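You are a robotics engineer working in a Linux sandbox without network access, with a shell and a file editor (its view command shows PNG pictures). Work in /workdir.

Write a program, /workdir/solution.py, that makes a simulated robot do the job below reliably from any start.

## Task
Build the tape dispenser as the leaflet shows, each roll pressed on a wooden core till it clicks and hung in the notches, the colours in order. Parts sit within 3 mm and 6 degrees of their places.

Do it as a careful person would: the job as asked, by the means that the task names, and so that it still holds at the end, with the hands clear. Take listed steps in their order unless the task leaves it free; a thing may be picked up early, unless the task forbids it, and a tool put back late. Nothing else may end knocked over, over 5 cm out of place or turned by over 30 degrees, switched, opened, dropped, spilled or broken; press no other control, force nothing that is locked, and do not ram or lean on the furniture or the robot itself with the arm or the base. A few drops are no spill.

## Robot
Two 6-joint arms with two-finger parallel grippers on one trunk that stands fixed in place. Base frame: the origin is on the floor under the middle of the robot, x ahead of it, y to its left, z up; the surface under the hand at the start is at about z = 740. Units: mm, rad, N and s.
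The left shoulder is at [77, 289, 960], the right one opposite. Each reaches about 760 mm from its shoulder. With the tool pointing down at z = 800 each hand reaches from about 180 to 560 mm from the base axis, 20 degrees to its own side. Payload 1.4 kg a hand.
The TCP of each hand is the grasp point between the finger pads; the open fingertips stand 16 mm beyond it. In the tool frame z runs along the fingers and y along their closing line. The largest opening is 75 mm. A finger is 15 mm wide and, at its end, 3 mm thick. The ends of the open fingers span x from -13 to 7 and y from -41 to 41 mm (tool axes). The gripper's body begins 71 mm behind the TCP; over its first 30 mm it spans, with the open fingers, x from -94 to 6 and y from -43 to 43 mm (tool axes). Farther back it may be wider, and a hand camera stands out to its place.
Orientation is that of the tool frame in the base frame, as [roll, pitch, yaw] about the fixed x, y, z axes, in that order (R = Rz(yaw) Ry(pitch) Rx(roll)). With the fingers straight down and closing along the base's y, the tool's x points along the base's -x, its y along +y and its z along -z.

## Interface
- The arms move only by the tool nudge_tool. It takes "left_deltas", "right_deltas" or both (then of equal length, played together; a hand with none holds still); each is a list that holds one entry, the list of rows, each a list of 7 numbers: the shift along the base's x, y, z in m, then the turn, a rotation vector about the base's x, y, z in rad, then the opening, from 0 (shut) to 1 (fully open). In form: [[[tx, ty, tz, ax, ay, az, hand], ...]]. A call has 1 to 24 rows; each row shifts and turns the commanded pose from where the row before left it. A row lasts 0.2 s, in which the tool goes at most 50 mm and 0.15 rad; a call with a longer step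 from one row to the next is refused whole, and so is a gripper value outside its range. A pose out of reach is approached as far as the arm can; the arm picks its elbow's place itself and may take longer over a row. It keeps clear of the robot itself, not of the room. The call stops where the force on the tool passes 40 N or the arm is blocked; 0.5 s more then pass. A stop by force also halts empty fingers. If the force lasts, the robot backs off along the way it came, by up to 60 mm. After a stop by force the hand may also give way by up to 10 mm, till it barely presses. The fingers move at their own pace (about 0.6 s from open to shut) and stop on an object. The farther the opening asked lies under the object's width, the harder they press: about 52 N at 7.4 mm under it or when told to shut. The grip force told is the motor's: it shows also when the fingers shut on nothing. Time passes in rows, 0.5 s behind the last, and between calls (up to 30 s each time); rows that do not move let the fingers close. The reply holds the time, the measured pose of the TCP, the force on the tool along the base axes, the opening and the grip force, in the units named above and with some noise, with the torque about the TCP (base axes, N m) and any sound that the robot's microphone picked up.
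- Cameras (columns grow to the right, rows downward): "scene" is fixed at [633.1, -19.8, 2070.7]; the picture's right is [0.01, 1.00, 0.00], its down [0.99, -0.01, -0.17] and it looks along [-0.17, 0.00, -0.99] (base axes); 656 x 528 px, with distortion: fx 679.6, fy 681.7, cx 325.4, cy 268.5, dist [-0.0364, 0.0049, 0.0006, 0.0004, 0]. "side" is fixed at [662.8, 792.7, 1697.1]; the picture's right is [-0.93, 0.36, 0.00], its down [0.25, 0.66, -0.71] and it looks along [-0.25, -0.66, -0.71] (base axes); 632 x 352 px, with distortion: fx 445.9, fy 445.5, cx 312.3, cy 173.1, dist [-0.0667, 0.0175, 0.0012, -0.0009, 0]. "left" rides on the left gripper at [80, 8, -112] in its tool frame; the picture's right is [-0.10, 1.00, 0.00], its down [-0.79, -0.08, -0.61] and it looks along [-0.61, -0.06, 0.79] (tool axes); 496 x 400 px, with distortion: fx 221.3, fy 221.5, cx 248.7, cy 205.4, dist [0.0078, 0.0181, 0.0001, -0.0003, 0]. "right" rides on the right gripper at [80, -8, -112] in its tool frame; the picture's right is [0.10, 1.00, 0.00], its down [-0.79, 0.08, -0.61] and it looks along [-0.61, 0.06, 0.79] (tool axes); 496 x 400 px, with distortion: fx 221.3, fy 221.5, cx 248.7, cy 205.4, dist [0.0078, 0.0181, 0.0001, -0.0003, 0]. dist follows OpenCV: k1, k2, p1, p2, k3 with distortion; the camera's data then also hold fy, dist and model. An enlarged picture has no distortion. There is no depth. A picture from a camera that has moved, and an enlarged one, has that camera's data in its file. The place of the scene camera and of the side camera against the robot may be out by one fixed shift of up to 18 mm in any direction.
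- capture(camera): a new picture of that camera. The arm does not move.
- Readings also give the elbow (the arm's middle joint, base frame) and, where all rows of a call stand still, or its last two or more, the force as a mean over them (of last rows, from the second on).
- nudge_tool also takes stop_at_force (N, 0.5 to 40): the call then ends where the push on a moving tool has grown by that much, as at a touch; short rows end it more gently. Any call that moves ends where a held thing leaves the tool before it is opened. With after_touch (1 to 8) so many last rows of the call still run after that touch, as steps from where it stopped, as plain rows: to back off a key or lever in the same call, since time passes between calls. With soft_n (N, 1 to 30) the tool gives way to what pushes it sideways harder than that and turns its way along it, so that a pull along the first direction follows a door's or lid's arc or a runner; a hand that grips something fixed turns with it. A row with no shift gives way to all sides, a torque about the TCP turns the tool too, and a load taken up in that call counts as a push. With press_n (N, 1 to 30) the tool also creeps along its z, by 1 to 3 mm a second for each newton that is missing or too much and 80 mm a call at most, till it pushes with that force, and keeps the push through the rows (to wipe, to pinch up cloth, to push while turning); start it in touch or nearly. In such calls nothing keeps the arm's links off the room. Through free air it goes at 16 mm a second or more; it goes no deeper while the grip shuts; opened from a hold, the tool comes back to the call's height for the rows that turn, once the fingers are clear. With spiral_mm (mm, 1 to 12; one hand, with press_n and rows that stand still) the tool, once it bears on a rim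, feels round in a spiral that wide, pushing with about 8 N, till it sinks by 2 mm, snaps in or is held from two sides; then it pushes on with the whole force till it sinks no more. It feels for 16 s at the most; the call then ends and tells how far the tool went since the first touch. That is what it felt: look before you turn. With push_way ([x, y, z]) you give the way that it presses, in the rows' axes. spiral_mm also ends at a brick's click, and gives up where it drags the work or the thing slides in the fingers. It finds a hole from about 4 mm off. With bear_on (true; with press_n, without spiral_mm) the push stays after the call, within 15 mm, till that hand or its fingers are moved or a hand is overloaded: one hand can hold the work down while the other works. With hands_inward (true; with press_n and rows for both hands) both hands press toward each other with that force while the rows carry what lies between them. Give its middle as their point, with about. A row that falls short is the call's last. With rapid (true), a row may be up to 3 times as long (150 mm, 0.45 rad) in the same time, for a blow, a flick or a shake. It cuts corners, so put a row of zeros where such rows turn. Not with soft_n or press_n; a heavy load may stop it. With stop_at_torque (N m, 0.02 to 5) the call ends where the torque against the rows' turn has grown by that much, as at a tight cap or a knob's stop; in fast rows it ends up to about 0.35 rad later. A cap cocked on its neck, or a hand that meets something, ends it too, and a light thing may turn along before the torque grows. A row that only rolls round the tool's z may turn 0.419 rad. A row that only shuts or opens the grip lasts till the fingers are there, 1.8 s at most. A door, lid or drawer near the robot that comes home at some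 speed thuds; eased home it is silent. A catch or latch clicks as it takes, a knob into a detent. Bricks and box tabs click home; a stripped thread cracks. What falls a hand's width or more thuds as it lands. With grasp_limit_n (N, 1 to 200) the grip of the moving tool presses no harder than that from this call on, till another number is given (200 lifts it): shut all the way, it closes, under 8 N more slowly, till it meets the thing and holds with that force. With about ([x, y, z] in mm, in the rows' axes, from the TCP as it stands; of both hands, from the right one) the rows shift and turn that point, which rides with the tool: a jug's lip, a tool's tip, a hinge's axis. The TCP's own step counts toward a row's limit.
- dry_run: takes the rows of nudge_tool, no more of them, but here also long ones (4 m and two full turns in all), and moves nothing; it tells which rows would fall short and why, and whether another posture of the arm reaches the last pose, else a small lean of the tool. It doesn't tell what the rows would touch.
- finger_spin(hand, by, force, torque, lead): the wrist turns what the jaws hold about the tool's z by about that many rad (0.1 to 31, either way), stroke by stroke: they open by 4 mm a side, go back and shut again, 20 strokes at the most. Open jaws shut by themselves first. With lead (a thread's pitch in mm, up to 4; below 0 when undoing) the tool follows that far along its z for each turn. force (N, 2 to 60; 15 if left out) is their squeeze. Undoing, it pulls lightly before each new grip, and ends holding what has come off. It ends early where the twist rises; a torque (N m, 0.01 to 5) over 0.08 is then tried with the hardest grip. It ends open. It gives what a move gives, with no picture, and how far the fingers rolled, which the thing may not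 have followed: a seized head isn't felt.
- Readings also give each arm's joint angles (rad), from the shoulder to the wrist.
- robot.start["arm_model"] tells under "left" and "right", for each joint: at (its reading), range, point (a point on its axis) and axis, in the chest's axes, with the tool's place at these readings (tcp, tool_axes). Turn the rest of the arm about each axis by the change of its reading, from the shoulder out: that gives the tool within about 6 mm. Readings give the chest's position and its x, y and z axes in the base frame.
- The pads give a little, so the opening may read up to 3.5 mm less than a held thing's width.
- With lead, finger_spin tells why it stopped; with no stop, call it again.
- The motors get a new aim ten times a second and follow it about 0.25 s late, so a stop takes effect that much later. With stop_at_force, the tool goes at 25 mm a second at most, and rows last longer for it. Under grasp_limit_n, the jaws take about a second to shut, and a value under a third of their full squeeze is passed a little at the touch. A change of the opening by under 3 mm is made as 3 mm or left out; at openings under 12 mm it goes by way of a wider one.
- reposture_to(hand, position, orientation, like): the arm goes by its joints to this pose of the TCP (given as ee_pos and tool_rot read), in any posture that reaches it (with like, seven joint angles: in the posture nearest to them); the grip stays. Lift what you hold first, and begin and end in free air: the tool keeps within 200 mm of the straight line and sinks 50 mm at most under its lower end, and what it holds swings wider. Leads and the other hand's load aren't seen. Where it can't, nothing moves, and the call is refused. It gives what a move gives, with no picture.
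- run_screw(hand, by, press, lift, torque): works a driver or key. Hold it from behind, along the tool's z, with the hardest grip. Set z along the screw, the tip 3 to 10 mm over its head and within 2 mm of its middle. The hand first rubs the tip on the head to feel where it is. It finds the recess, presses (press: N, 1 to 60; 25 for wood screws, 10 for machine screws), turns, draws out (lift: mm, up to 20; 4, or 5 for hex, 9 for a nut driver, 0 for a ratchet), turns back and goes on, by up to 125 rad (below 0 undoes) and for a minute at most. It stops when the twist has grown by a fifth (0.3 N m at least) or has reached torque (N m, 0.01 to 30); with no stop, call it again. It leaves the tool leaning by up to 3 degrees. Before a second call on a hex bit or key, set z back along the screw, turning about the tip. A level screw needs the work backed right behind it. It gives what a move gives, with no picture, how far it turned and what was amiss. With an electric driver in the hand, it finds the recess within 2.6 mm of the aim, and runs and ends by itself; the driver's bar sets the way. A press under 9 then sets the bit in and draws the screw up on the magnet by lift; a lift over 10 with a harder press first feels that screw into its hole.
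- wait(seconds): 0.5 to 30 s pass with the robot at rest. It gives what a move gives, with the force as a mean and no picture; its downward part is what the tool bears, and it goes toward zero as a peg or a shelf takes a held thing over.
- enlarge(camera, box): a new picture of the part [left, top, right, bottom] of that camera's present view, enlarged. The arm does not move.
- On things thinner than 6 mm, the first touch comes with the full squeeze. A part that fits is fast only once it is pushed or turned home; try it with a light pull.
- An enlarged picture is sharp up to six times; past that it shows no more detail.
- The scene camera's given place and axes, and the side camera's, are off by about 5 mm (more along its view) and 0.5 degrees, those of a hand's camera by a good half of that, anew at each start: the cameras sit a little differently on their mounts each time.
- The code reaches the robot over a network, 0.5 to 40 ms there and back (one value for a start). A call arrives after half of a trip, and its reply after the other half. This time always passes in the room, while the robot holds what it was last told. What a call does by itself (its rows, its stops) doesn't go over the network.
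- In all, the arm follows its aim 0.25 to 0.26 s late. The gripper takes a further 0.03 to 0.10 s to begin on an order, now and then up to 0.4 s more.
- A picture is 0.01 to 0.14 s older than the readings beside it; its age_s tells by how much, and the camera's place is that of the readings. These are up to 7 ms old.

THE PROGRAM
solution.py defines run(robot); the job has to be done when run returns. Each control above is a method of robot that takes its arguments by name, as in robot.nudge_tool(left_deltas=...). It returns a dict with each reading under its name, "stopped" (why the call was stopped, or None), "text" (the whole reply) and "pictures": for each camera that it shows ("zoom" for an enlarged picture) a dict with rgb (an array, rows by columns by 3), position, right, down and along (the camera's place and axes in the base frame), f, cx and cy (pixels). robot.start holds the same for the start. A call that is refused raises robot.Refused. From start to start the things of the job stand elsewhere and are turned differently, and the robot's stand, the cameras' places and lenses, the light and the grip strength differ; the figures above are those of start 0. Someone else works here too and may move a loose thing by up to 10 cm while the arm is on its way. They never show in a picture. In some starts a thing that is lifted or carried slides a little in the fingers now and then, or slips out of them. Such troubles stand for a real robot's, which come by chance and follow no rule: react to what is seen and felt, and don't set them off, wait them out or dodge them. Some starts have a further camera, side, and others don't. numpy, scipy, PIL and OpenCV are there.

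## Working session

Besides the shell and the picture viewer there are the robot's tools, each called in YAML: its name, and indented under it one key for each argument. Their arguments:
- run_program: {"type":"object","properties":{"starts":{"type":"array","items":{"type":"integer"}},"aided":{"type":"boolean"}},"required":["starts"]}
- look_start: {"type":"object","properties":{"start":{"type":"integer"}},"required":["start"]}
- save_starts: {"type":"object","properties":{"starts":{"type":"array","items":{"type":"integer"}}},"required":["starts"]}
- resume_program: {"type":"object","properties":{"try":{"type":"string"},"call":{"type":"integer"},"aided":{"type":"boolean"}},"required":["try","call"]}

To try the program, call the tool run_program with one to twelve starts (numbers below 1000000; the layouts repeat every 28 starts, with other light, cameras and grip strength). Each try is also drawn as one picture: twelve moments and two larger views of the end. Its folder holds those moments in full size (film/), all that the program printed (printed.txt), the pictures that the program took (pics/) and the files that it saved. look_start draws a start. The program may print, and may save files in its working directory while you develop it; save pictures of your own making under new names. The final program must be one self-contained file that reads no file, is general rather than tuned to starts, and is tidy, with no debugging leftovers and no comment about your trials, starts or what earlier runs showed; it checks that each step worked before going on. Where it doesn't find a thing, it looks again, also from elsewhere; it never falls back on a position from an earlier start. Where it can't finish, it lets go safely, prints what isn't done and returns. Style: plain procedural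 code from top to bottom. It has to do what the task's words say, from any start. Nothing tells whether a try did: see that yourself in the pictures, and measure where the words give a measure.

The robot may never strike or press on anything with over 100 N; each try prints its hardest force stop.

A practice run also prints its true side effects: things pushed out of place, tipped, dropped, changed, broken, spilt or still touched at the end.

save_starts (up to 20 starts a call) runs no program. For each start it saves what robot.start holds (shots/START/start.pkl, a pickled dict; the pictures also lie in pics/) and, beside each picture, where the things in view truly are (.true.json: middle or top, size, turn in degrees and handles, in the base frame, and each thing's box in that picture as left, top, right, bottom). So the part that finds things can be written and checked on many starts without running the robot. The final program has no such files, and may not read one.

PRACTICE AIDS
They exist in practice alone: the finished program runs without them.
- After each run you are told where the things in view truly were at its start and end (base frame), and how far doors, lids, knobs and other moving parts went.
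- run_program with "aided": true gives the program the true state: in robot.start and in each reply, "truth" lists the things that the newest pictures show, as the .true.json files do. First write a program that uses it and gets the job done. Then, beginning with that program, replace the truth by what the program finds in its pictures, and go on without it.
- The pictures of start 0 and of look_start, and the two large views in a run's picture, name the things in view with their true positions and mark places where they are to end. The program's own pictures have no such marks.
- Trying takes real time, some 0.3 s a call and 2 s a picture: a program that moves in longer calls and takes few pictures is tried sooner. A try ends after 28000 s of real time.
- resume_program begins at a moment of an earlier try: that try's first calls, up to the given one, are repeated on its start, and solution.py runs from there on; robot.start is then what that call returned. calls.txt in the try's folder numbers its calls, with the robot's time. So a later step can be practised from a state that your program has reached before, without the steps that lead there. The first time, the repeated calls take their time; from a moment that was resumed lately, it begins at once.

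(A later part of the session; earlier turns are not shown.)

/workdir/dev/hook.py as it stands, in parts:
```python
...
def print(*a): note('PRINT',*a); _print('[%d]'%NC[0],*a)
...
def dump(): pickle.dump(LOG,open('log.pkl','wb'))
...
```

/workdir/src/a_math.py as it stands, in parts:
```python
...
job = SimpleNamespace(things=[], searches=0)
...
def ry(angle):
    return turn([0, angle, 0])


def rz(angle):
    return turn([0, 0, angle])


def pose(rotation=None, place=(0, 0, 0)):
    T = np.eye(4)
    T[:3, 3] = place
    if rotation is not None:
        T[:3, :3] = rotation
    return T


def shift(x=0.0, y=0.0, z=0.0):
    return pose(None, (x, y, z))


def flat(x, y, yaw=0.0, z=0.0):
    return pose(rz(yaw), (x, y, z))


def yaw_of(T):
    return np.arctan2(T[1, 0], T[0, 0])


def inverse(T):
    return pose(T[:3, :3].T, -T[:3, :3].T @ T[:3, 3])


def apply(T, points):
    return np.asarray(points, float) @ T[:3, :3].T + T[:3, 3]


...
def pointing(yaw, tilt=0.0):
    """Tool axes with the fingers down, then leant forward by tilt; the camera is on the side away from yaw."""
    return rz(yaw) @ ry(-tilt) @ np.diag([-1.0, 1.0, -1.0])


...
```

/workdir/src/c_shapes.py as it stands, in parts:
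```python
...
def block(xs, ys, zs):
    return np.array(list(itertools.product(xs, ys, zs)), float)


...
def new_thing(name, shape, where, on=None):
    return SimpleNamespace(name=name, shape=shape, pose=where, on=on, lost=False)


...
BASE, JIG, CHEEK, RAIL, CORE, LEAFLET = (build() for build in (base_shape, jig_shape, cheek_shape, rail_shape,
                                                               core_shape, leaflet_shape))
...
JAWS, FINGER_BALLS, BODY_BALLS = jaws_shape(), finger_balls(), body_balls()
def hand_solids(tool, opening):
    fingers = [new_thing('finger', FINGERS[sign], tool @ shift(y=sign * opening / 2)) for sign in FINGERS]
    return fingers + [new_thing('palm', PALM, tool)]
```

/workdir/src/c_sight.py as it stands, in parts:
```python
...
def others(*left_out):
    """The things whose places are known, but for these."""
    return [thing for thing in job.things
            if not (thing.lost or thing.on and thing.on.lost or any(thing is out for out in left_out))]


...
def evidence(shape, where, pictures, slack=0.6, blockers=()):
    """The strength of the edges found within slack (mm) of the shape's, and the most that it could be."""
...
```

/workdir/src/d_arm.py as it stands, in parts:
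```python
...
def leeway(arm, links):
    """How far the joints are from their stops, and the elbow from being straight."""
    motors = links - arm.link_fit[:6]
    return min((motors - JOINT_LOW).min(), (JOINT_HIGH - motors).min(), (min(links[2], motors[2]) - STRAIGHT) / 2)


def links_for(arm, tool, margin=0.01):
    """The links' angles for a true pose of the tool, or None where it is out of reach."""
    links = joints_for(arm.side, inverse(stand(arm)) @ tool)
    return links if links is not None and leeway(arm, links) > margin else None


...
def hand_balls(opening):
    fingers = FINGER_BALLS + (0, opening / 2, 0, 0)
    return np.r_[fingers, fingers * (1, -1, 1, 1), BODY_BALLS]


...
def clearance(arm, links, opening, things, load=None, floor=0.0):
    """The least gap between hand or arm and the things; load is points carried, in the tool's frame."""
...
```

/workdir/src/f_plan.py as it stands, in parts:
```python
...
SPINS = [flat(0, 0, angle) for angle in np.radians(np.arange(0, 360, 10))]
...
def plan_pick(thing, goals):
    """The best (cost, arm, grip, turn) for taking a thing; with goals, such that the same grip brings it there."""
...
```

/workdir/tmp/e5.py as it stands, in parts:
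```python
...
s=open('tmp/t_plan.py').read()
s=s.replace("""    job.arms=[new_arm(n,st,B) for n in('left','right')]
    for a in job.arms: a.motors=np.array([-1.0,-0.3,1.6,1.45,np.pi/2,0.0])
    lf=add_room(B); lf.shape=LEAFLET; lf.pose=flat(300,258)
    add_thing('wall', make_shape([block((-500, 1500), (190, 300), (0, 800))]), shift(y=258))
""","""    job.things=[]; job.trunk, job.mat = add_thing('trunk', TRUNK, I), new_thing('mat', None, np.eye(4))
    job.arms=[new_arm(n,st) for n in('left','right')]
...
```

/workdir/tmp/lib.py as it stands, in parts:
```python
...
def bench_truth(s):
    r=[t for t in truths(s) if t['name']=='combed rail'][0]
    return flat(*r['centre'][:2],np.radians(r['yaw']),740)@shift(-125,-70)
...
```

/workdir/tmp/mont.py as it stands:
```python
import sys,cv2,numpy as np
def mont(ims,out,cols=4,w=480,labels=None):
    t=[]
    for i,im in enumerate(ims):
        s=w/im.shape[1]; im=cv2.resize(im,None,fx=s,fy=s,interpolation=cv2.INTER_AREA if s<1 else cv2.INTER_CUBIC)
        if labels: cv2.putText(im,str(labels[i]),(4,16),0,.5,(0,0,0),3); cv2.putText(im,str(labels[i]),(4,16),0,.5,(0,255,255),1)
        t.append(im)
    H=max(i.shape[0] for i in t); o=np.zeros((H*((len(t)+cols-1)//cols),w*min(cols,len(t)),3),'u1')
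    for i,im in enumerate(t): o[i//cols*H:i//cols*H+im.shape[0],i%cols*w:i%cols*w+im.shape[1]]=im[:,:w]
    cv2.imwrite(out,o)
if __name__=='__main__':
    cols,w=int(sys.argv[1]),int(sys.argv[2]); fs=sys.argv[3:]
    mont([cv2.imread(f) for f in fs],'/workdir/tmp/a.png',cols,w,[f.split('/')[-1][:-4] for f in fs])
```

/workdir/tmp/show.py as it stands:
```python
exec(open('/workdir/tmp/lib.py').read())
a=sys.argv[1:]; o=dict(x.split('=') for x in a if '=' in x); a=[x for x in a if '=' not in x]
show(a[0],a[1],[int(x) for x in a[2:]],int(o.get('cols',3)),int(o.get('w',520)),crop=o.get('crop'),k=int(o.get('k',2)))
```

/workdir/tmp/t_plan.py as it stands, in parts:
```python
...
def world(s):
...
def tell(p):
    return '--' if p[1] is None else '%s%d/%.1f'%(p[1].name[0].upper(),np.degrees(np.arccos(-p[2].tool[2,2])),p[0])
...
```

```bash
cd /workdir && cat src/a_math.py | sed -n 1,151p
```

```text
"""Builds the tape dispenser of the leaflet with two soft arms.

All places are kept in the frame of the grid on the cutting mat (x along the bench, y away from the robot, z up,
mm), which every camera can see. The arms are calibrated against that grid, and each grasp and each fit is
steered by pictures from the hand's own camera.
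"""
import itertools
from types import SimpleNamespace

import cv2
import numpy as np
from scipy.ndimage import gaussian_filter1d, maximum_filter1d
from scipy.spatial import ConvexHull
from scipy.spatial.transform import Rotation

job = SimpleNamespace(things=[], searches=0)


class Trouble(Exception):
    """A step that cannot go on as planned."""


# ---------------------------------------------------------------- poses

def turn(vector):
    return cv2.Rodrigues(np.asarray(vector, float))[0]


def rx(angle):
    return turn([angle, 0, 0])


def ry(angle):
    return turn([0, angle, 0])


def rz(angle):
    return turn([0, 0, angle])


def pose(rotation=None, place=(0, 0, 0)):
    T = np.eye(4)
    T[:3, 3] = place
    if rotation is not None:
        T[:3, :3] = rotation
    return T


def shift(x=0.0, y=0.0, z=0.0):
    return pose(None, (x, y, z))


def flat(x, y, yaw=0.0, z=0.0):
    return pose(rz(yaw), (x, y, z))


def yaw_of(T):
    return np.arctan2(T[1, 0], T[0, 0])


def inverse(T):
    return pose(T[:3, :3].T, -T[:3, :3].T @ T[:3, 3])


def apply(T, points):
    return np.asarray(points, float) @ T[:3, :3].T + T[:3, 3]


def twist(T, x):
    """T shifted by x[:3] and turned about its own origin by x[3:], both in the outer axes."""
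    return pose(turn(x[3:]) @ T[:3, :3], T[:3, 3] + x[:3])


def gap(T, origin):
    """The twist that leads from origin to T."""
    return np.r_[T[:3, 3] - origin[:3, 3], Rotation.from_matrix(T[:3, :3] @ origin[:3, :3].T).as_rotvec()]


def lever(offset):
    """What a small twist at one point comes to at a point that far from it."""
    J = np.eye(6)
    J[:3, 3:] = np.cross(np.eye(3), offset).T
    return J


def between(first, last, step, step_angle=0.1):
    """Poses along the straight way from first (left out) to last."""
    x = gap(last, first)
    count = int(max(np.linalg.norm(x[:3]) / step, np.linalg.norm(x[3:]) / step_angle)) + 1
    return [twist(first, x * k / count) for k in range(1, count + 1)]


def pointing(yaw, tilt=0.0):
    """Tool axes with the fingers down, then leant forward by tilt; the camera is on the side away from yaw."""
    return rz(yaw) @ ry(-tilt) @ np.diag([-1.0, 1.0, -1.0])


# ---------------------------------------------------------------- kinematics

JOINT_LOW = np.array([-2.58, -1.53, 0.04, -1.535, 0.04, -2.059])
JOINT_HIGH = np.array([3.01, 2.05, 3.05, 1.535, 3.10, 2.059])
UPPER_ARM, FOREARM, FOREARM_BEND = 264.0, np.hypot(60.0, 245.0), np.arctan2(60.0, 245.0)
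STRAIGHT = FOREARM_BEND + 0.12


def chain(side, q):
    """The tool's pose in the base frame, with a point on each joint's axis and these axes."""
    R0 = rz(-side * q[0])
    R1, R2, R3 = (R0 @ ry(angle) for angle in np.cumsum(q[1:4]))
    R4 = R3 @ rx(-side * q[4])
    R5 = R4 @ ry(q[5])
    points = np.cumsum([(60, 300 * side, 960), 20 * R0[:, 0], UPPER_ARM * R1[:, 2], R2 @ (-60, 0, 245),
                        74 * R3[:, 2], (0, 0, 0)], axis=0)
    axes = np.array([(0, 0, -side), R0[:, 1], R0[:, 1], R0[:, 1], -side * R3[:, 0], R4[:, 1]])
    return pose(R5 @ rx(side * np.pi / 2), points[5] + R5 @ (44, -166.3 * side, 0)), points, axes


def jacobian(points, axes, at):
    return np.vstack([np.cross(axes, at - points).T, axes.T])


def joints_for(side, T):
    """The joint angles for a tool pose in the base frame, or None where the arm is too short."""
    wrist = T[:3, 3] - T[:3, :3] @ (44, 0, 166.3) - (60, 300 * side, 960)
    azimuth = np.arctan2(wrist[1], wrist[0])
    R = rz(-azimuth) @ T[:3, :3]
    swing, pitch = np.arccos(np.clip(-side * R[1, 2], -1, 1)), np.arctan2(R[0, 2], R[2, 2]) % (2 * np.pi)
    out, up = np.hypot(wrist[0], wrist[1]) - 20 - 74 * np.sin(pitch), wrist[2] - 74 * np.cos(pitch)
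    cosine = (out ** 2 + up ** 2 - UPPER_ARM ** 2 - FOREARM ** 2) / (2 * UPPER_ARM * FOREARM)
    if abs(cosine) > 1:
        return None
    bend = np.arccos(cosine)
    shoulder = np.arctan2(out, up) - np.arctan2(FOREARM * np.sin(bend), UPPER_ARM + FOREARM * cosine)
    elbow = bend + FOREARM_BEND
    roll = (ry(pitch) @ rx(-side * swing)).T @ R @ rx(-side * np.pi / 2)
    return np.array([-side * azimuth, shoulder, elbow, pitch - shoulder - elbow, swing,
                     np.arctan2(roll[0, 2], roll[0, 0])])


def gravity_load(side, q):
    """The torque of the arm's own weight on each joint, N m."""
    tool, points, axes = chain(side, q)
    masses = ((1, 1.47, points[1:3].mean(0)), (2, 0.98, points[2:4].mean(0)), (3, 0.8, points[4]),
              (5, 0.7, apply(tool, (-44, 0, -110))))
    load = np.zeros(6)
    for last, mass, centre in masses:
        moment = (centre - points[:last + 1]) * mass * 9.81e-3
        load[:last + 1] += axes[:last + 1, 1] * moment[:, 0] - axes[:last + 1, 0] * moment[:, 1]
    return load
```

```bash
cd /workdir && cat > tmp/t_near.py <<'E'
exec(open('/workdir/tmp/t_plan.py').read().split("if __name__")[0])
world(26); B=bench_truth(26); I=inverse(B)
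print('bench', apply(I,(177,-176,740)))
for t in job.cores[1:]+job.rolls: t.lost=True
c=job.cores[0]; r=job.rolls[0]
for th in (c,r):
  c.lost=r.lost=True; th.lost=False
  for x in (150,165,180,195):
    o=[]
    for y in range(-360,130,40):
        th.pose=flat(*apply(I,(x,y,740))[:2]); o.append(tell(plan_pick(th,[])))
    print(th.name[:4],x,' '.join('%8s'%a for a in o))
E
python tmp/t_near.py; sed -n '/^press_roll blue/,$p' runs/029_start194/debug.txt | cut -c1-160 | head -20
```

```text
bench [604.42  64.34   0.  ]
core 150       --       --       --       --       --       --       --       --       --       --       --       --       --
core 165       --       --       --       --       --       --       --       --       --       --       --       --       --
core 180       --       --       --  R29/0.5  R29/0.5  R29/0.5  R29/0.5  R29/0.5  R29/0.5  L29/0.5  L29/0.5  L29/0.5  L29/0.5
core 195       --       --  R29/0.1  R19/0.1  R19/0.1  R19/0.1  R19/0.1  R19/0.1  R19/0.1  L19/0.1  L19/0.1  L19/0.1  L19/0.1
red  150       --       --       --       --       --       --       --       --       --       --       --       --       --
red  165       --       --       --       --       --       --       --       --       --       --       --       --       --
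red  180       --       --       --  R29/0.8  R29/0.8  R29/0.8  R29/0.8  R29/0.8  R29/0.8  R29/0.8  L29/0.8  L29/0.8  L29/0.8
red  195       --       --  R29/0.5  R19/0.2  R19/0.2  R19/0.2  R19/0.2  R19/0.2  R19/0.2  R19/0.2  L19/0.2  L19/0.2  L19/0.2
press_roll blue roll blue  (call 625, t 1179, real 1555)
stand_core blue roll  (call 625, t 1179, real 1555)
PRINT mishap: no hand can take the core
press_roll blue roll blue  (call 625, t 1179, real 1559)
stand_core blue roll  (call 625, t 1179, real 1559)
PRINT mishap: no hand can take the core
press_roll blue roll blue  (call 625, t 1179, real 1565)
stand_core blue roll  (call 625, t 1179, real 1565)
PRINT mishap: no hand can take the core
press_roll blue roll blue  (call 625, t 1179, real 1571)
stand_core blue roll  (call 625, t 1179, real 1571)
PRINT mishap: no hand can take the core
PRINT not done: gave up
END call 625 t 1179 real 1579 cpu 276
```

View /workdir/runs/029_start194/film.png

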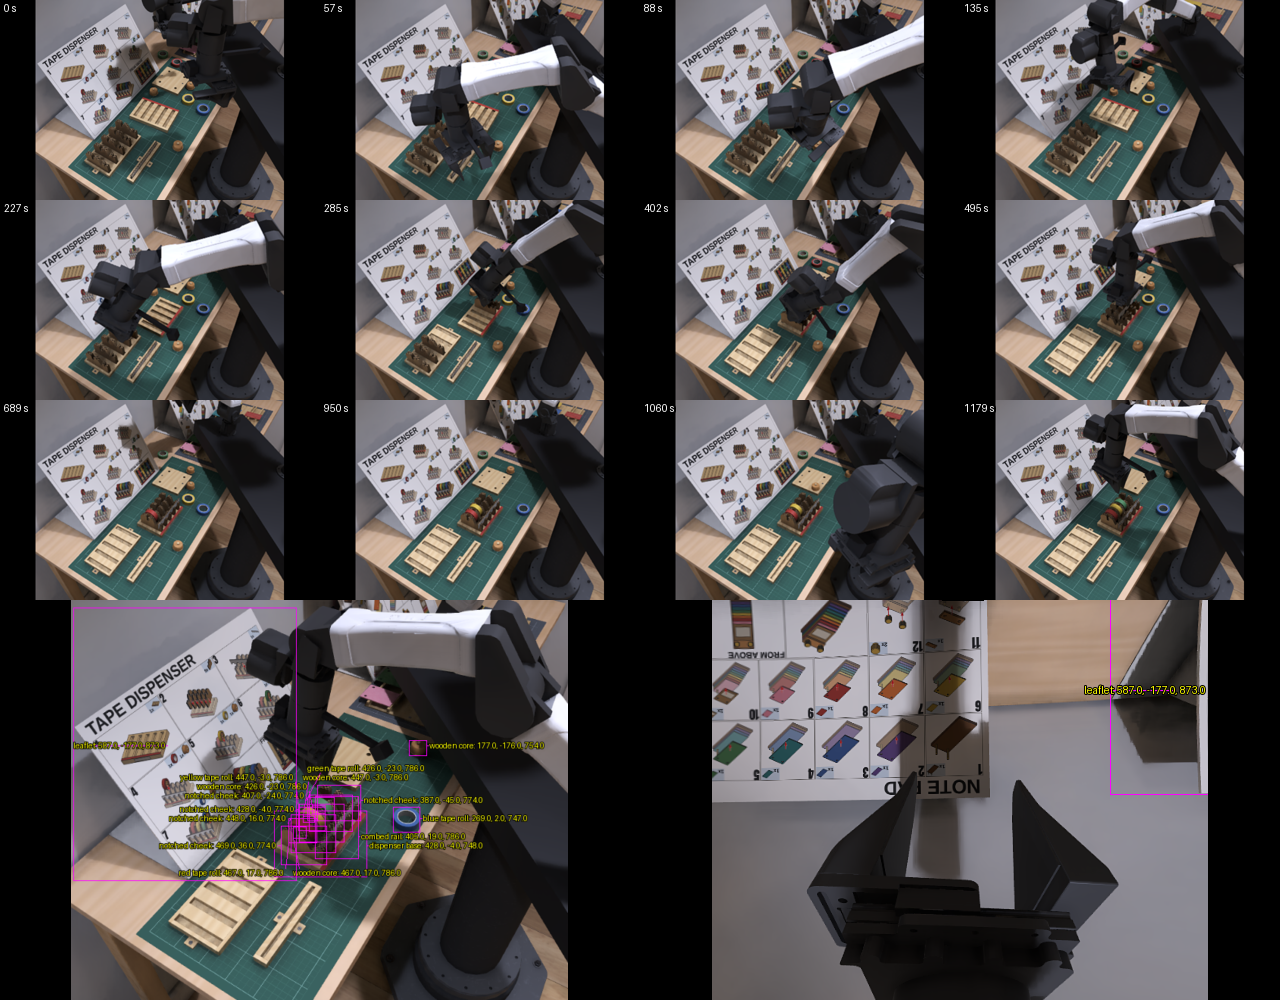

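```bash
cd /workdir && cat > tmp/t_near.py <<'E'
exec(open('/workdir/tmp/t_plan.py').read().split("if __name__")[0])
world(26); B=bench_truth(26); I=inverse(B)
for t in job.cores[1:]+job.rolls: t.lost=True
c=job.cores[0]
for x,y in ((165,-176),(150,-176),(165,0)):
  c.pose=flat(*apply(I,(x,y,740))[:2]); o=[]
  for g in CORE.grips[:13]:
    best=(-99,)
    for a in job.arms:
      for k,spin in enumerate(SPINS):
        tool=c.pose@spin@g.tool; l=links_for(a,tool,0.02)
        if l is not None:
            ab=links_for(a,shift(z=50)@tool,0.0)
            best=max(best,(round(clearance(a,l,g.opening,others(c)),1),a.name[0],round(np.degrees(yaw_of(B@tool))),round(leeway(a,l),2),None if ab is None else round(clearance(a,ab,g.opening,others(c)),1)))
    o.append('%d:%s'%(np.degrees(np.arctan2(g.tool[0,2],-g.tool[2,2])),best))
  print(x,y,'\n   '.join(o).replace('np.float64',''))
E
python tmp/t_near.py
```

```text
165 -176 -40:((-2.6), 'r', 175, (0.66), (-7.0))
   -29:((10.0), 'r', 175, (0.78), (-5.9))
   -20:((4.4), 'r', 175, (0.63), (-6.9))
   -10:((-2.4), 'r', 175, (0.5), (-7.4))
   0:((-14.5), 'r', 175, (0.37), (-12.1))
   10:((-30.2), 'r', 175, (0.26), (-20.4))
   20:((-38.6), 'r', -25, (0.08), (-31.6))
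   29:((-29.9), 'l', 5, (0.22), (-17.0))
   40:((-18.7), 'l', 5, (0.11), None)
   45:((-17.9), 'l', 15, (0.27), (-10.5))
   50:((-9.5), 'l', 15, (0.21), (-9.8))
   55:((-17.3), 'l', 25, (0.41), (-13.6))
   59:((-20.2), 'l', 45, (0.56), (-19.7))
150 -176 -40:((-2.6), 'r', 175, (0.7), (-15.0))
   -29:((0.2), 'r', 175, (0.72), (-16.4))
   -20:((-6.3), 'r', 175, (0.58), (-18.5))
   -10:((-15.8), 'r', 175, (0.44), (-20.8))
   0:((-29.5), 'r', 175, (0.32), (-25.9))
   10:((-39.5), 'l', 5, (0.38), (-37.7))
   20:((-38.6), 'r', -25, (0.15), (-37.6))
   29:((-37.0), 'l', 15, (0.38), (-33.9))
   40:((-28.7), 'l', 5, (0.15), (-22.7))
   45:((-24.4), 'l', 5, (0.08), None)
   50:((-24.1), 'l', 15, (0.25), (-23.6))
   55:((-17.3), 'l', 15, (0.18), (-22.0))
   59:((-20.2), 'l', 25, (0.42), (-24.3))
165 0 -40:((9.4), 'r', 175, (0.52), (-7.0))
   -29:((10.0), 'r', 175, (0.68), (-5.9))
   -20:((4.4), 'r', 175, (0.76), (-6.9))
   -10:((-2.4), 'r', 175, (0.81), (-7.4))
   0:((-14.5), 'r', 175, (0.86), (-12.1))
   10:((-30.2), 'r', 175, (0.78), (-20.4))
   20:((-38.6), 'r', -5, (0.16), (-25.5))
   29:((-29.9), 'r', -5, (0.03), (-17.0))
   40:((-25.5), 'r', -15, (0.07), (-13.9))
   45:((-24.4), 'r', -25, (0.2), (-15.1))
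   50:((-17.3), 'r', -25, (0.11), (-14.0))
   55:((-17.6), 'r', -35, (0.27), (-17.3))
   59:((-20.2), 'r', -35, (0.17), (-16.3))
```

```bash
cd /workdir && cat > tmp/t_far.py <<'E'
exec(open('/workdir/tmp/t_plan.py').read().split("if __name__")[0])
world(12); r=job.rolls[0]; a=job.arms[1]; c=r.pose[:3,3].copy(); out=c[:2]-a.shoulder[:2,3]; D=np.linalg.norm(out); out/=D; yaw0=np.arctan2(out[1],out[0]); print(c,D)
for back in (0,5,10,15,20,25,30):
    r.pose=flat(*(c[:2]-back*out)); print(back,tell(plan_pick(r,[])),end='; ')
print(); r.pose=flat(*c[:2])
for roll in (0,45,90,135,180,-135,-90,-45):
  o=[]
  for tilt in (30,35,40,45,50,55,60,65):
    best=None
    for dy in np.radians(range(-30,31,10)):
        R=pointing(yaw0+dy,np.radians(tilt))@rz(np.radians(roll))
        # deepest point of the closed fingers 6 mm below the top, underside 2 mm off the near wall
        balls=hand_balls(0)[:2*len(FINGER_BALLS)]; P=balls[:,:3]@R.T; z=9-P[:,2].min(); low=P[P[:,2]+z<15.5]
        tips=apply(pose(R),block((-5,6),(-3,3),[16])); 
        dense=np.concatenate([np.linspace(p,q,30) for p,q in zip(apply(pose(R),block((-5,6),(-3,3),[16])),apply(pose(R),block((-35,6),(-8,8),[-20])))]); low=dense[dense[:,2]+z<15]
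        near=(low[:,:2]@out).min(); m=low[:,:2].mean(0); m=m-out*(m@out)
        for extra in range(-30,40,2):
            p=c[:2]+out*(-12.5-near+extra)-m
            l=links_for(a,pose(R,(*p,z)),0.03)
            if l is not None and clearance(a,l,0,others(r))>2: best=max(best or -99,extra)
    o.append('%d:%s'%(tilt,best))
  print(roll,' '.join(o))
E
python tmp/t_far.py
```

```text
[644. 387.   0.] 713.0673180002011
0 --; 5 --; 10 --; 15 --; 20 --; 25 --; 30 --; 
0 30:None 35:None 40:None 45:-26 50:None 55:None 60:None 65:None
45 30:None 35:None 40:None 45:-16 50:-4 55:14 60:24 65:None
90 30:None 35:-26 40:-14 45:2 50:14 55:24 60:32 65:34Traceback (most recent call last):
  File "/workdir/tmp/t_far.py", line 16, in <module>
    near=(low[:,:2]@out).min(); m=low[:,:2].mean(0); m=m-out*(m@out)
    return umr_minimum(a, axis, None, out, keepdims, initial, where)
ValueError: zero-size array to reduction operation minimum which has no identity
```

```bash
cd /workdir && grep -n -B8 -A8 "red roll is not where" runs/029_start193/debug.txt | cut -c1-180; cat > tmp/moves.py <<'E'
import sys,glob,pickle,numpy as np,re
for f in sorted(sum([glob.glob('/workdir/runs/%s_*/log.pkl'%r) for r in sys.argv[1:]],[])):
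    L=pickle.load(open(f,'rb')); last={}; held=set(); hist=[]
    for e in L:
        if e['kind']!='sight' or not e['truth']: continue
        T=e['truth']['things'] if isinstance(e['truth'],dict) else e['truth']
        for q in T:
            if q['name'] in('leaflet',) or q['centre'][2]>762: continue
            k=(q['name'],tuple(np.round(q['centre'][:2])))
            if not any(k[0]==h[0] and np.linalg.norm(np.subtract(k[1],h[1]))<12 for h in hist):
                hist.append(k+(e['pic'].n,q['centre'][2],e['held']))
    print(f[14:26],[(h[0].split()[-2][:3]+h[0].split()[-1][:4],*map(int,h[1]),h[2]) for h in hist if h[2]>62 and h[3]<758 and h[0].split()[-1] in('core','roll','base') and not (h[4] and h[4].split()[-1] in h[0])])
E
python tmp/moves.py 027 028 029 | grep -v "\[\]"
```

```text
413-  confirm right core jig  (call 320, t 527, real 924)
414-    sight 321 right n=1464 jump [-0.6 0.1 -0.2 | 0.0 0.1 -0.0] tcp [457.8 215.   82.5] w 40.7
415-      fit jig 0.88/227 [0.0 0.0 0.0 | 0.0 0.0 -0.0] +- [0.1 0.1 0. ] 
416-      fit core 0.70/128 [-1.0 0.7 -0.0 | -0.0 -0.0 -0.0] +- [0.3 0.2 0.1] ERR [ 0.25 -0.59  0.  ] tilt 0/0.0
417-  pick right red roll  (call 321, t 527, real 926)
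418-    sight 324 right n=703 jump [0.2 0.1 0.1 | -0.1 -0.0 -0.0] tcp [594.9 245.5  69.9] w 65.7
419-      fit red roll 0.26/246 [5.2 -0.0 0.0 | 0.0 0.0 -0.0] +- [0.3 0.4 0.1] ERR [-31.11  61.27   0.52] tilt 0/0.0
420-      fit red roll 0.27/246 [6.2 4.2 0.0 | -0.0 -0.0 -0.0] +- [0.4 0.5 0.1] ERR [-31.35  56.92   0.52] tilt 0/0.0
421:PRINT mishap: the red roll is not where it was
422-search   (call 331, t 537, real 935)
423-press_roll red roll red  (call 331, t 537, real 937)
424-stand_core red roll  (call 331, t 537, real 937)
425-  pick right red roll  (call 331, t 537, real 938)
426-    sight 334 right n=802 jump [-0.4 -0.8 0.3 | -0.3 0.1 0.0] tcp [619.9 180.1  68.1] w 65.7
427-      fit red roll 0.87/247 [0.2 -0.0 0.0 | -0.0 -0.0 0.0] +- [0.1 0.1 0.1] ERR [-0.36  0.23  0.5 ] tilt 0/0.0
428-    sight 336 right n=759 jump [0.1 -0.2 -0.1 | -0.1 -0.0 -0.0] tcp [620.4 182.1  51.3] w 65.7
429-      fit red roll 0.86/245 [0.0 -0.1 0.0 | -0.0 -0.0 0.0] +- [0.1 0.1 0.1] ERR [-0.31  0.29  0.51] tilt 0/0.0
027_start114 [('disbase', 472, -50, 72)]
027_start115 [('disbase', 506, -160, 428)]
027_start116 [('disbase', 463, -63, 289)]
027_start121 [('disbase', 496, 68, 73), ('disbase', 484, 66, 337)]
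027_start128 [('disbase', 402, 66, 81)]
027_start129 [('disbase', 430, -100, 69), ('disbase', 438, -111, 182), ('disbase', 450, -118, 336)]
028_start154 [('woocore', 210, -139, 256)]
028_start160 [('taproll', 322, -445, 289), ('taproll', 339, -478, 299)]
028_start162 [('disbase', 471, -50, 83)]
029_start171 [('disbase', 472, -142, 71)]
029_start180 [('disbase', 520, 2, 76), ('disbase', 503, -1, 102), ('woocore', 416, -275, 265)]
029_start193 [('taproll', 284, -307, 324)]
029_start194 [('disbase', 426, -4, 72), ('woocore', 177, -176, 507)]
```

```bash
cd /workdir && cat > tmp/jumps.py <<'E'
import sys,glob,re,numpy as np
thr=float(sys.argv[1])
for f in sorted(sum([glob.glob('/workdir/runs/%s_*/debug.txt'%r) for r in sys.argv[2:]],[])):
    seq=[]; what=''; n=0
    def flush():
        if len(seq)>1:
            a=np.array([s[1] for s in seq]); d=[np.linalg.norm(np.median(a[k:],0)[[0,2]]-np.median(a[:k],0)[[0,2]]) for k in range(1,len(a))]
            t=np.array([s[2] for s in seq]); k=int(np.argmax(d))
            if max(d)>thr or np.ptp(t)>4: print(f[14:26],what,'at',seq[k+1][0],'of',len(seq),'step',(np.median(a[k+1:],0)-np.median(a[:k+1],0)).round(1),'tilt',t.round().astype(int)[:8])
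        seq.clear()
    for l in open(f):
        if re.match(r'  (pick|hand_over|let_go)|  bear_down \w+ [1-5]\d',l): flush(); what=l.split('(')[0].strip()
        if l.startswith('   -> w '): last=seq[-1:]; seq[:]=seq[:-1]; flush(); seq+=last
        m=re.match(r'    sight (\d+) \w+ n=(\d+)',l)
        if m: n=int(m.group(1)); sup=int(m.group(2))
        m=re.match(r'      hold \[(\S+) \S+ (\S+) \| \S+ (\S+) \S+\] ERR \[ *(\S+) +(\S+) +(\S+) *\] tilt (\d+)/(\S+)',l)
        if m and sup>100:
            g=list(map(float,m.groups())); seq.append((n,(g[0]-g[3],0,g[1]-g[5]),abs(g[6]-g[7])))
    flush()
E
python tmp/jumps.py 2.0 028 029
```

```text
028_start160 hand_over right at 344 of 5 step [-1.5  0.  -1.9] tilt [0 2 1 1 1]
028_start163 hand_over right at 353 of 4 step [ 1.4  0.  -3.7] tilt [0 1 1 1]
029_start168 hand_over right at 530 of 5 step [ 2.6  0.  -0.1] tilt [0 0 0 1 1]
029_start169 pick right core at 525 of 41 step [ 1.6  0.  -1. ] tilt [0 1 1 1 0 0 0 0]
029_start172 pick right yellow roll at 411 of 4 step [0.  0.  2.9] tilt [0 0 1 1]
029_start174 pick left cheek at 100 of 35 step [4.  0.  3.7] tilt [0 1 1 1 1 2 2 2]
029_start174 pick right core at 515 of 7 step [-0.8  0.   0.8] tilt [0 5 5 4 4 4 4]
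```

```bash
cd /workdir && awk '/^fit_part/{n++} n==2' runs/029_start174/debug.txt | grep -v "glide" | sed 's/+- \[[^]]*\]//; s/tcp.*//' | cut -c1-130 | head -64; grep -n "sight 5[01][0-9]" -A3 runs/029_start174/debug.txt | grep "hold\|sight" | cut -c1-140
```

```text
fit_part cheek  (call 83, t 211, real 705)
  pick left cheek  (call 83, t 211, real 706)
    sight 89 left n=219 jump [0.3 -0.3 0.1 | -0.0 -0.0 -0.0] 
      fit cheek 0.65/240 [0.5 -0.5 -0.0 | 0.0 -0.2 -0.1]  ERR [ 0.45 -0.38 -0.03] tilt 0/0.2
    sight 91 left n=268 jump [0.1 0.4 0.8 | 0.2 -0.1 -0.0] 
      fit cheek 0.69/235 [-0.1 -0.3 -0.0 | 0.0 -0.2 -0.1]  ERR [ 0.31 -0.73 -0.06] tilt 0/0.4
    sight 97 left n=164 jump [0.5 -0.0 -0.2 | -0.1 -0.0 -0.0] 
      fit cheek 0.73/229 [-1.5 0.1 -0.2 | -0.0 0.8 0.0]  ERR [ 1.25 -0.77 -0.77] tilt 1/1.5
      fit cheek 0.69/217 [-2.6 -0.0 2.8 | -0.0 -1.4 -0.0]  ERR [-0.29 -0.91  2.61] tilt 1/0.7
      hold [-1.6 0.1 -0.2 | -0.0 0.8 0.0] ERR [ 1.25 -0.77 -0.77] tilt 1/1.5
   -> tilt 44 w 9.3 in-hand [-1.6 0.1 -0.2 | -0.0 0.8 0.0]
  line_up left 0.17  (call 97, t 236, real 721)
    sight 100 left n=250 jump [0.1 -0.0 0.3 | 0.0 0.0 -0.0] 
      fit cheek 0.65/228 [0.0 0.1 -0.0 | 0.0 0.3 0.0]  ERR [ 0.64  0.3  -0.96] tilt 1/0.5
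      fit cheek 0.64/218 [-0.8 -0.0 2.5 | -0.0 -1.8 -0.0]  ERR [-0.56  0.21  1.85] tilt 1/1.7
      hold [-1.6 0.0 -0.2 | -0.0 0.8 0.0] ERR [ 0.58  0.22 -0.89] tilt 1/0.3
      fit base 0.84/451 [-0.2 -0.1 0.0 | 0.0 0.0 0.0]  ERR [-0.17  0.13 -0.24] tilt 0/0.1
    sight 102 left n=282 jump [0.2 -0.2 -0.5 | 0.0 -0.0 0.0] 
      fit cheek 0.55/229 [0.1 0.1 -0.0 | 0.0 0.5 0.0]  ERR [ 0.78 -0.63 -1.16] tilt 1/0.6
      fit cheek 0.56/217 [-0.8 -0.0 2.6 | 0.0 -2.0 0.0]  ERR [-0.5  -0.72  1.78] tilt 1/1.9
      hold [-1.6 0.0 -0.2 | -0.0 0.8 0.0] ERR [ 0.64 -0.7  -1.05] tilt 1/0.1
      fit base 0.85/506 [0.2 0.3 0.0 | 0.0 0.0 0.0]  ERR [-0.01  0.41 -0.23] tilt 0/0.1
    sight 104 left n=345 jump [0.2 -0.3 0.5 | 0.0 0.0 -0.0] 
      fit cheek 0.59/229 [-0.0 0.1 0.4 | 0.0 0.2 0.0]  ERR [ 1.02  0.11 -0.02] tilt 1/0.2
      fit cheek 0.60/230 [-0.8 0.0 2.7 | 0.0 -1.9 0.0]  ERR [-0.09  0.02  2.5 ] tilt 1/1.8
      hold [-1.6 -0.0 -0.2 | -0.0 0.8 0.0] ERR [ 1.01 -0.02 -0.43] tilt 1/0.0
      fit base 0.84/485 [0.0 -0.3 -0.0 | -0.0 0.0 0.0]  ERR [ 0.01  0.12 -0.26] tilt 0/0.1
   -> [-0.3 0.6 10.8 | -0.0 0.0 0.1]
  bear_down left 3.0  (call 104, t 246, real 730)
   -> [0.9 1.2 6.0 | 0.9 0.4 0.3] F [-4.  5.  6.]
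  line_up left 0.17  (call 106, t 251, real 733)
    sight 108 left n=259 jump [0.4 -0.1 0.5 | 0.0 -0.0 -0.1] 
      fit cheek 0.64/228 [0.0 0.1 -0.1 | 0.0 0.3 0.0]  ERR [ 0.94 -0.1  -0.92] tilt 1/0.1
      fit cheek 0.63/218 [-0.9 -0.0 2.6 | -0.0 -2.1 -0.0]  ERR [-0.33 -0.22  2.1 ] tilt 1/2.4
      hold [-1.6 -0.0 -0.2 | -0.0 0.8 0.0] ERR [ 0.9  -0.19 -0.83] tilt 1/0.3
      fit base 0.84/455 [-0.3 0.1 0.0 | 0.0 0.0 -0.1]  ERR [-0.27  0.17 -0.26] tilt 0/0.1
    sight 110 left n=275 jump [-0.4 0.2 -0.4 | 0.0 0.0 0.1] 
      fit cheek 0.50/217 [0.7 0.0 1.2 | 0.0 -0.2 0.0]  ERR [-2.09  0.12 -3.65] tilt 2/0.3
      fit cheek 0.64/148 [-0.5 0.0 5.3 | 0.0 8.6 0.0]  ERR [-2.02  0.09 -0.94] tilt 2/8.5
      hold [-1.6 -0.0 -0.2 | -0.0 0.8 0.0] ERR [-2.79  0.08 -4.92] tilt 2/0.1
      fit base 0.85/507 [0.2 0.2 0.0 | 0.0 0.0 0.0]  ERR [-0.06  0.41 -0.24] tilt 0/0.1
    sight 112 left n=291 jump [-0.7 0.6 0.2 | 0.0 0.0 0.1] 
      fit cheek 0.50/211 [-0.9 0.0 0.1 | 0.0 0.2 0.0]  ERR [-3.33  0.03 -4.8 ] tilt 2/0.1
      fit cheek 0.65/163 [1.0 0.0 4.1 | 0.0 4.1 0.0]  ERR [-0.75  0.01 -1.36] tilt 2/4.0
      hold [-1.6 -0.0 -0.2 | -0.0 0.8 0.0] ERR [-2.44 -0.01 -4.86] tilt 2/0.2
      fit base 0.84/500 [0.1 -0.1 0.0 | -0.0 0.0 -0.0]  ERR [ 0.02  0.27 -0.24] tilt 0/0.0
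    sight 117 left n=349 jump [0.8 -0.8 -0.3 | -0.0 0.0 -0.1] 
      fit cheek 0.53/217 [1.4 0.0 1.6 | 0.0 0.3 0.0]  ERR [-1.73 -0.   -3.34] tilt 2/0.4
      fit cheek 0.57/218 [0.5 -0.1 5.9 | -0.0 -0.2 -0.0]  ERR [-2.66 -0.09  1.01] tilt 2/0.1
      hold [-1.6 -0.0 -0.2 | -0.0 0.8 0.0] ERR [-3.15 -0.02 -4.89] tilt 2/0.1
      fit base 0.84/484 [-0.3 -0.3 -0.0 | -0.0 0.0 -0.1]  ERR [-0.3   0.01 -0.27] tilt 0/0.0
    sight 124 left n=244 jump [1.0 -0.2 0.9 | 0.1 -0.1 -0.1] 
      fit cheek 0.45/199 [-1.1 0.0 -0.3 | 0.0 0.2 0.0]  ERR [-4.01 -0.56 -4.95] tilt 3/0.7
      fit cheek 0.57/160 [0.3 -0.0 4.5 | 0.0 5.3 -0.0]  ERR [-1.85 -0.6  -0.89] tilt 3/4.7
      hold [-1.6 -0.0 -0.2 | -0.0 0.8 0.0] ERR [-2.99 -0.57 -4.63] tilt 3/0.9
      fit base 0.85/493 [-0.2 0.1 -0.0 | -0.0 0.0 -0.1]  ERR [ 0.46  0.14 -0.28] tilt 0/0.0
    sight 129 left n=240 jump [-0.2 0.1 -0.1 | 0.0 -0.0 0.0] 
      fit cheek 0.45/213 [-0.7 0.0 0.1 | 0.0 0.1 0.0]  ERR [-3.5   0.15 -4.79] tilt 3/0.9
      fit cheek 0.57/149 [-0.5 -0.0 5.2 | 0.0 8.1 -0.0]  ERR [-2.13  0.11 -0.89] tilt 3/7.3
      hold [-1.6 -0.0 -0.2 | -0.0 0.8 0.0] ERR [-2.87  0.15 -4.82] tilt 3/1.0
      fit base 0.85/491 [-0.0 0.0 -0.0 | 0.0 0.0 0.1]  ERR [ 0.46  0.15 -0.29] tilt 0/0.0
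    sight 135 left n=327 jump [-0.7 0.3 -0.0 | 0.0 0.1 0.0] 
      fit cheek 0.57/222 [1.9 0.0 3.2 | 0.0 0.4 0.0]  ERR [-0.32 -0.49 -1.24] tilt 2/0.6
      fit cheek 0.59/219 [1.5 -0.0 5.0 | 0.0 0.9 0.0]  ERR [-0.66 -0.54  0.49] tilt 2/1.0
634:    sight 502 right n=1906 jump [0.4 0.4 0.1 | -0.1 0.0 0.0] tcp [260.1  24.1  80.7] w 50.7
636:    sight 504 right n=1757 jump [0.4 -0.2 -0.1 | -0.1 -0.1 -0.0] tcp [258.8  20.8  58.6] w 50.7
639:    sight 511 right n=1606 jump [0.0 0.5 -0.1 | 0.1 -0.1 -0.0] tcp [259.7  22.8  75.4] w 30.0
642-      hold [-0.8 -0.0 -0.5 | 0.0 -0.4 0.0] ERR [ 1.96 -0.83 -1.58] tilt 3/3.0
645:    sight 513 right n=1677 jump [0.4 -0.7 0.4 | -0.1 -0.1 -0.0] tcp [456.4 141.   82.4] w 30.0
648-      hold [-0.8 0.0 -0.5 | 0.0 -0.4 0.0] ERR [ 1.55  0.6  -1.38] tilt 5/0.3
650:    sight 515 right n=1422 jump [0.3 -0.8 -0.6 | -0.1 0.0 -0.0] tcp [456.9 140.   48.3] w 30.0
653-      hold [-0.8 -0.0 -0.5 | 0.0 -0.4 -0.0] ERR [ 2.57  0.13 -2.25] tilt 5/0.2
```

```bash
cd /workdir && python tmp/show.py 029 174 97 108 110 crop=cheek k=3 w=520 cols=3; awk '/^fit_part/{n++} n==2' runs/029_start174/debug.txt | grep  "hold\|bear_down\|->\|let_go" | sed 's/+- \[[^]]*\]//; s/tcp.*//' | cut -c1-100 | sed -n '14,70p' | awk '!/hold/ || NR%3==0'
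```

```text
   -> [-0.1 0.3 15.0 | -0.1 0.4 0.1]
  bear_down left 3.0  (call 135, t 283, real 764)
   -> [0.9 2.5 10.0 | 1.8 0.7 0.4] F [-4.  4. 11.]
      hold [-1.6 -0.0 -0.2 | -0.0 0.8 0.0] ERR [-2.82 -0.18 -5.12] tilt 2/0.3
   -> [-0.1 -0.4 11.5 | 0.2 0.2 0.1]
  bear_down left 3.0  (call 149, t 302, real 780)
   -> [-0.5 0.9 5.2 | 0.5 0.2 0.1] F [-4.  2. 11.]
      hold [-1.6 -0.0 -0.2 | -0.0 0.8 0.0] ERR [-3.3  -0.51 -4.4 ] tilt 1/0.1
      hold [-1.6 0.0 -0.2 | -0.0 0.8 0.0] ERR [-2.96 -0.13 -4.36] tilt 1/1.2
      hold [-1.6 -0.0 -0.2 | -0.0 0.8 0.0] ERR [-3.11 -0.32 -4.9 ] tilt 0/0.6
   -> [-0.4 1.8 14.1 | 0.7 0.1 0.2]
  bear_down left 3.0  (call 190, t 352, real 827)
   -> [0.2 2.2 12.7 | 1.0 0.1 -0.1] F [-5.  4. 13.]
      hold [1.5 0.0 6.1 | -0.0 0.8 0.0] ERR [ 0.31 -0.3   2.12] tilt 2/1.1
      hold [3.3 -0.0 2.6 | -0.0 2.5 -0.0] ERR [ 1.91 -0.6  -1.53] tilt 2/2.1
   -> [0.1 -0.9 10.2 | -0.2 -0.2 0.1]
  bear_down left 3.0  (call 235, t 406, real 874)
   -> [-0.3 1.9 6.3 | 1.0 0.1 0.2] F [-3.  1.  7.]
      hold [3.3 -0.0 2.6 | -0.0 2.5 0.0] ERR [ 2.15 -0.1  -1.41] tilt 1/0.6
      hold [3.3 0.0 2.6 | -0.0 2.5 0.0] ERR [ 2.14 -0.4  -1.71] tilt 1/0.8
   -> [0.6 -0.2 11.2 | 0.1 -0.1 -0.1]
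  bear_down left 3.0  (call 271, t 452, real 912)
   -> [0.6 0.3 0.2 | 0.1 -0.2 -0.2] F [-1. -1.  5.]
  let_go left base  (call 272, t 455, real 915)
```

View /workdir/tmp/a.png

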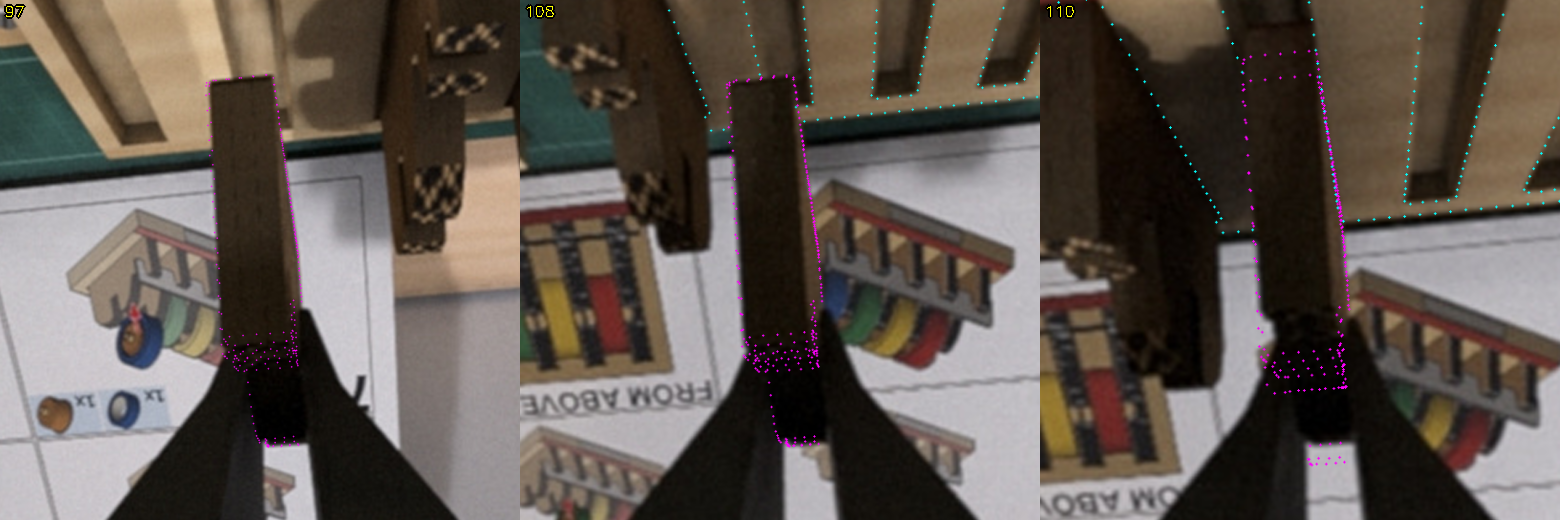

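```bash
cd /workdir
cat > tmp/mkhold.py <<'E'
exec(open('/workdir/tmp/lib.py').read())
import re
D=[]; rng=np.random.default_rng(0)
for f in sorted(glob.glob('/workdir/runs/02[89]_start*/log.pkl')):
    run,s=re.findall(r'(\d+)_start(\d+)',f)[0]; L=pickle.load(open(f,'rb')); prev=None
    for e in L:
        if e['kind']!='sight': continue
        F=[q for q in e['fits'] if q['name']==e['held']]
        if e['held'] and len(F)==2 and prev is not None and prev['held']==e['held'] and prev['cam']==e['cam']:
            real=s=='174' and 110<=e['pic'].n<=190
            if real or (s not in('174','169','195','192') and rng.random()<(0.22 if 'cheek' in e['held'] else .5 if e['held']=='rail' else .2)):
                sh=F[0]['shape']; kind=sh.split('[')[0]
                if kind=='SPOOLS' and e['width']>30: kind='SPOOLRIM'
                D.append(dict(id=(run,s,e['pic'].n),pic=e['pic'],shape=sh,kind='REAL' if real else kind,first=F[0]['first'],camera=F[0]['camera'],eye=e['eye'],width=e['width'],things=[t for t in e['things'] if t[1] and not(t[1]==sh and np.abs(t[2]-F[0]['first']).max()<8)]))
        prev=e
pickle.dump(D,open('/workdir/tmp/HOLD.pkl','wb'))
import collections; print(collections.Counter(d['kind'] for d in D))
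E
python tmp/mkhold.py
cat > tmp/t_slide.py <<'E'
exec(open('/workdir/tmp/lib.py').read())
D=pickle.load(open('/workdir/tmp/HOLD.pkl','rb')); rng=np.random.default_rng(1)
def prep(d):
    p=d['pic']
    if p.rgb.ndim<3: p.rgb=cv2.imdecode(p.rgb,1)[...,::-1].astype('f4')
    p.pose=d['camera']; p.tool=p.pose@inverse(d['eye']); p.hand=hand_solids(p.tool,d['width']); job.things=[new_thing(n,eval(s),T) for n,s,T in d['things']]
    down=p.tool[:3,:3].T@(0,0,-1.); return p,eval(d['shape']),p.tool@shift(z=8)@pose(ry(np.arctan2(down[0],down[2])))
def moved(frame,T,x,z,a): return frame@pose(ry(a),(x,0,z))@inverse(frame)@T
if __name__=='__main__':
  for kind in('REAL','CHEEK','RAIL','CORE','ROLLS','SPOOLS'):
    print(kind); 
    for d in [d for d in D if d['kind']==kind][::3][:7]:
        p,sh,fr=prep(d); E=np.array([evidence(sh,moved(fr,d['first'],0,s,0),[p],0.5,others()) for s in np.arange(-8,9)])
        print('  ',d['id'][1:],' '.join('%3d'%v for v in 100*E[:,0]/(E[:,1]+10)))
E
python tmp/t_slide.py
```

```text
Counter({'CHEEK': 88, 'RAIL': 40, 'ROLLS': 40, 'SPOOLS': 37, 'CORE': 34, 'SPOOLRIM': 23, 'REAL': 17, 'BASE': 2})
REAL
   ('174', 110)  64  60  55  55  53  51  52  48  48  50  50  54  59  62  65  63  60
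   ('174', 124)  63  52  50  53  51  47  46  45  48  44  45  47  52  57  57  54  50
   ('174', 139)  61  57  56  60  60  57  56  52  51  51  52  54  61  65  67  63  58
   ('174', 153)  63  59  58  62  60  59  55  52  48  50  50  54  61  64  65  60  53
   ('174', 165)  63  56  55  55  52  50  50  48  47  45  45  50  51  54  56  54  51
   ('174', 181)  58  56  56  56  54  51  50  50  47  49  49  52  55  61  61  56  51
CHEEK
   ('145', 77)  49  47  50  50  51  53  55  56  60  61  50  44  45  43  42  40  36
   ('145', 159)  52  52  51  49  49  50  49  57  58  54  48  45  48  49  48  44  43
   ('148', 206)  56  57  55  56  53  50  50  53  60  60  55  59  64  57  54  54  54
   ('154', 153)  51  53  47  45  43  45  56  62  66  62  53  52  52  49  49  47  50
   ('155', 107)  41  41  38  43  47  49  51  57  62  60  58  50  47  46  48  44  38
   ('155', 196)  43  53  51  50  51  51  47  53  58  54  50  48  47  48  48  51  50
   ('158', 117)  46  46  49  48  52  58  61  65  70  65  61  59  56  54  51  51  49
RAIL
   ('145', 214)  66  68  69  70  72  74  74  75  75  75  76  76  75  74  74  72  71
   ('154', 215)  78  77  78  78  78  78  80  79  80  80  80  79  79  80  79  78  78
   ('154', 227)  77  77  78  78  78  79  80  78  80  80  78  76  75  75  75  74  73
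   ('155', 227)  81  81  81  81  81  82  81  81  81  80  80  81  81  79  79  80  80
   ('160', 277)  68  68  70  70  71  72  73  74  75  75  74  75  74  72  71  69  68
   ('161', 261)  76  77  77  77  78  79  79  78  78  79  80  79  79  79  78  78  76
   ('162', 241)  76  77  76  77  77  77  77  78  78  78  78  78  78  77  77  78  77
CORE
   ('145', 300)  32  41  45  48  48  54  63  67  75  76  70  61  51  45  41  39  36
   ('148', 263)  38  44  45  51  52  52  58  64  73  74  71  63  57  50  40  36  37
   ('154', 538)  24  26  19  20  25  24  30  61  61  39  35  21  28  30  44  46  40
   ('155', 362)  34  37  40  41  47  59  66  70  71  72  71  67  60  50  43  37  36
   ('155', 460)  26  27  30  34  35  34  55  63  60  61  61  45  35  34  28  28  28
   ('160', 519)  26  33  37  39  36  41  51  66  72  69  53  46  39  32  29  29  25
   ('161', 480)  25  27  30  30  30  33  42  61  72  65  52  43  45  46  45  41  33
ROLLS
   ('145', 404)  37  42  48  54  62  75  79  79  79  79  79  70  61  56  54  52  51
   ('155', 298)  36  37  42  45  54  68  83  84  85  84  76  66  59  50  45  40  38
   ('158', 296)  34  33  32  33  36  42  56  70  71  73  68  56  45  39  32  30  28
   ('160', 309)  29  35  38  33  29  30  43  70  72  57  41  28  26  27  30  28  26
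   ('161', 506)  29  26  27  27  29  34  48  70  70  69  49  36  30  26  24  22  19
   ('163', 249)  33  31  31  32  36  46  58  72  74  76  68  53  44  36  31  26  25
   ('163', 509)  34  32  31  31  34  42  58  71  73  73  65  50  38  34  29  26  24
SPOOLS
   ('145', 443)  51  49  54  55  57  55  57  60  59  60  58  56  55  54  53  56  57
   ('154', 433)  52  53  54  55  56  58  65  69  70  69  57  56  57  57  57  57  58
   ('158', 328)  46  48  52  53  54  56  59  65  69  68  60  58  60  60  61  57  58
   ('160', 409)  56  56  59  61  61  62  63  66  64  66  63  57  56  55  55  55  56
   ('162', 362)  52  56  58  60  62  68  70  71  71  70  68  64  61  59  60  59  59
   ('168', 613)  56  58  58  59  59  60  61  61  63  62  62  59  58  55  57  58  57
   ('171', 526)  55  56  59  60  61  60  61  64  62  61  58  59  56  55  59  59  52
```

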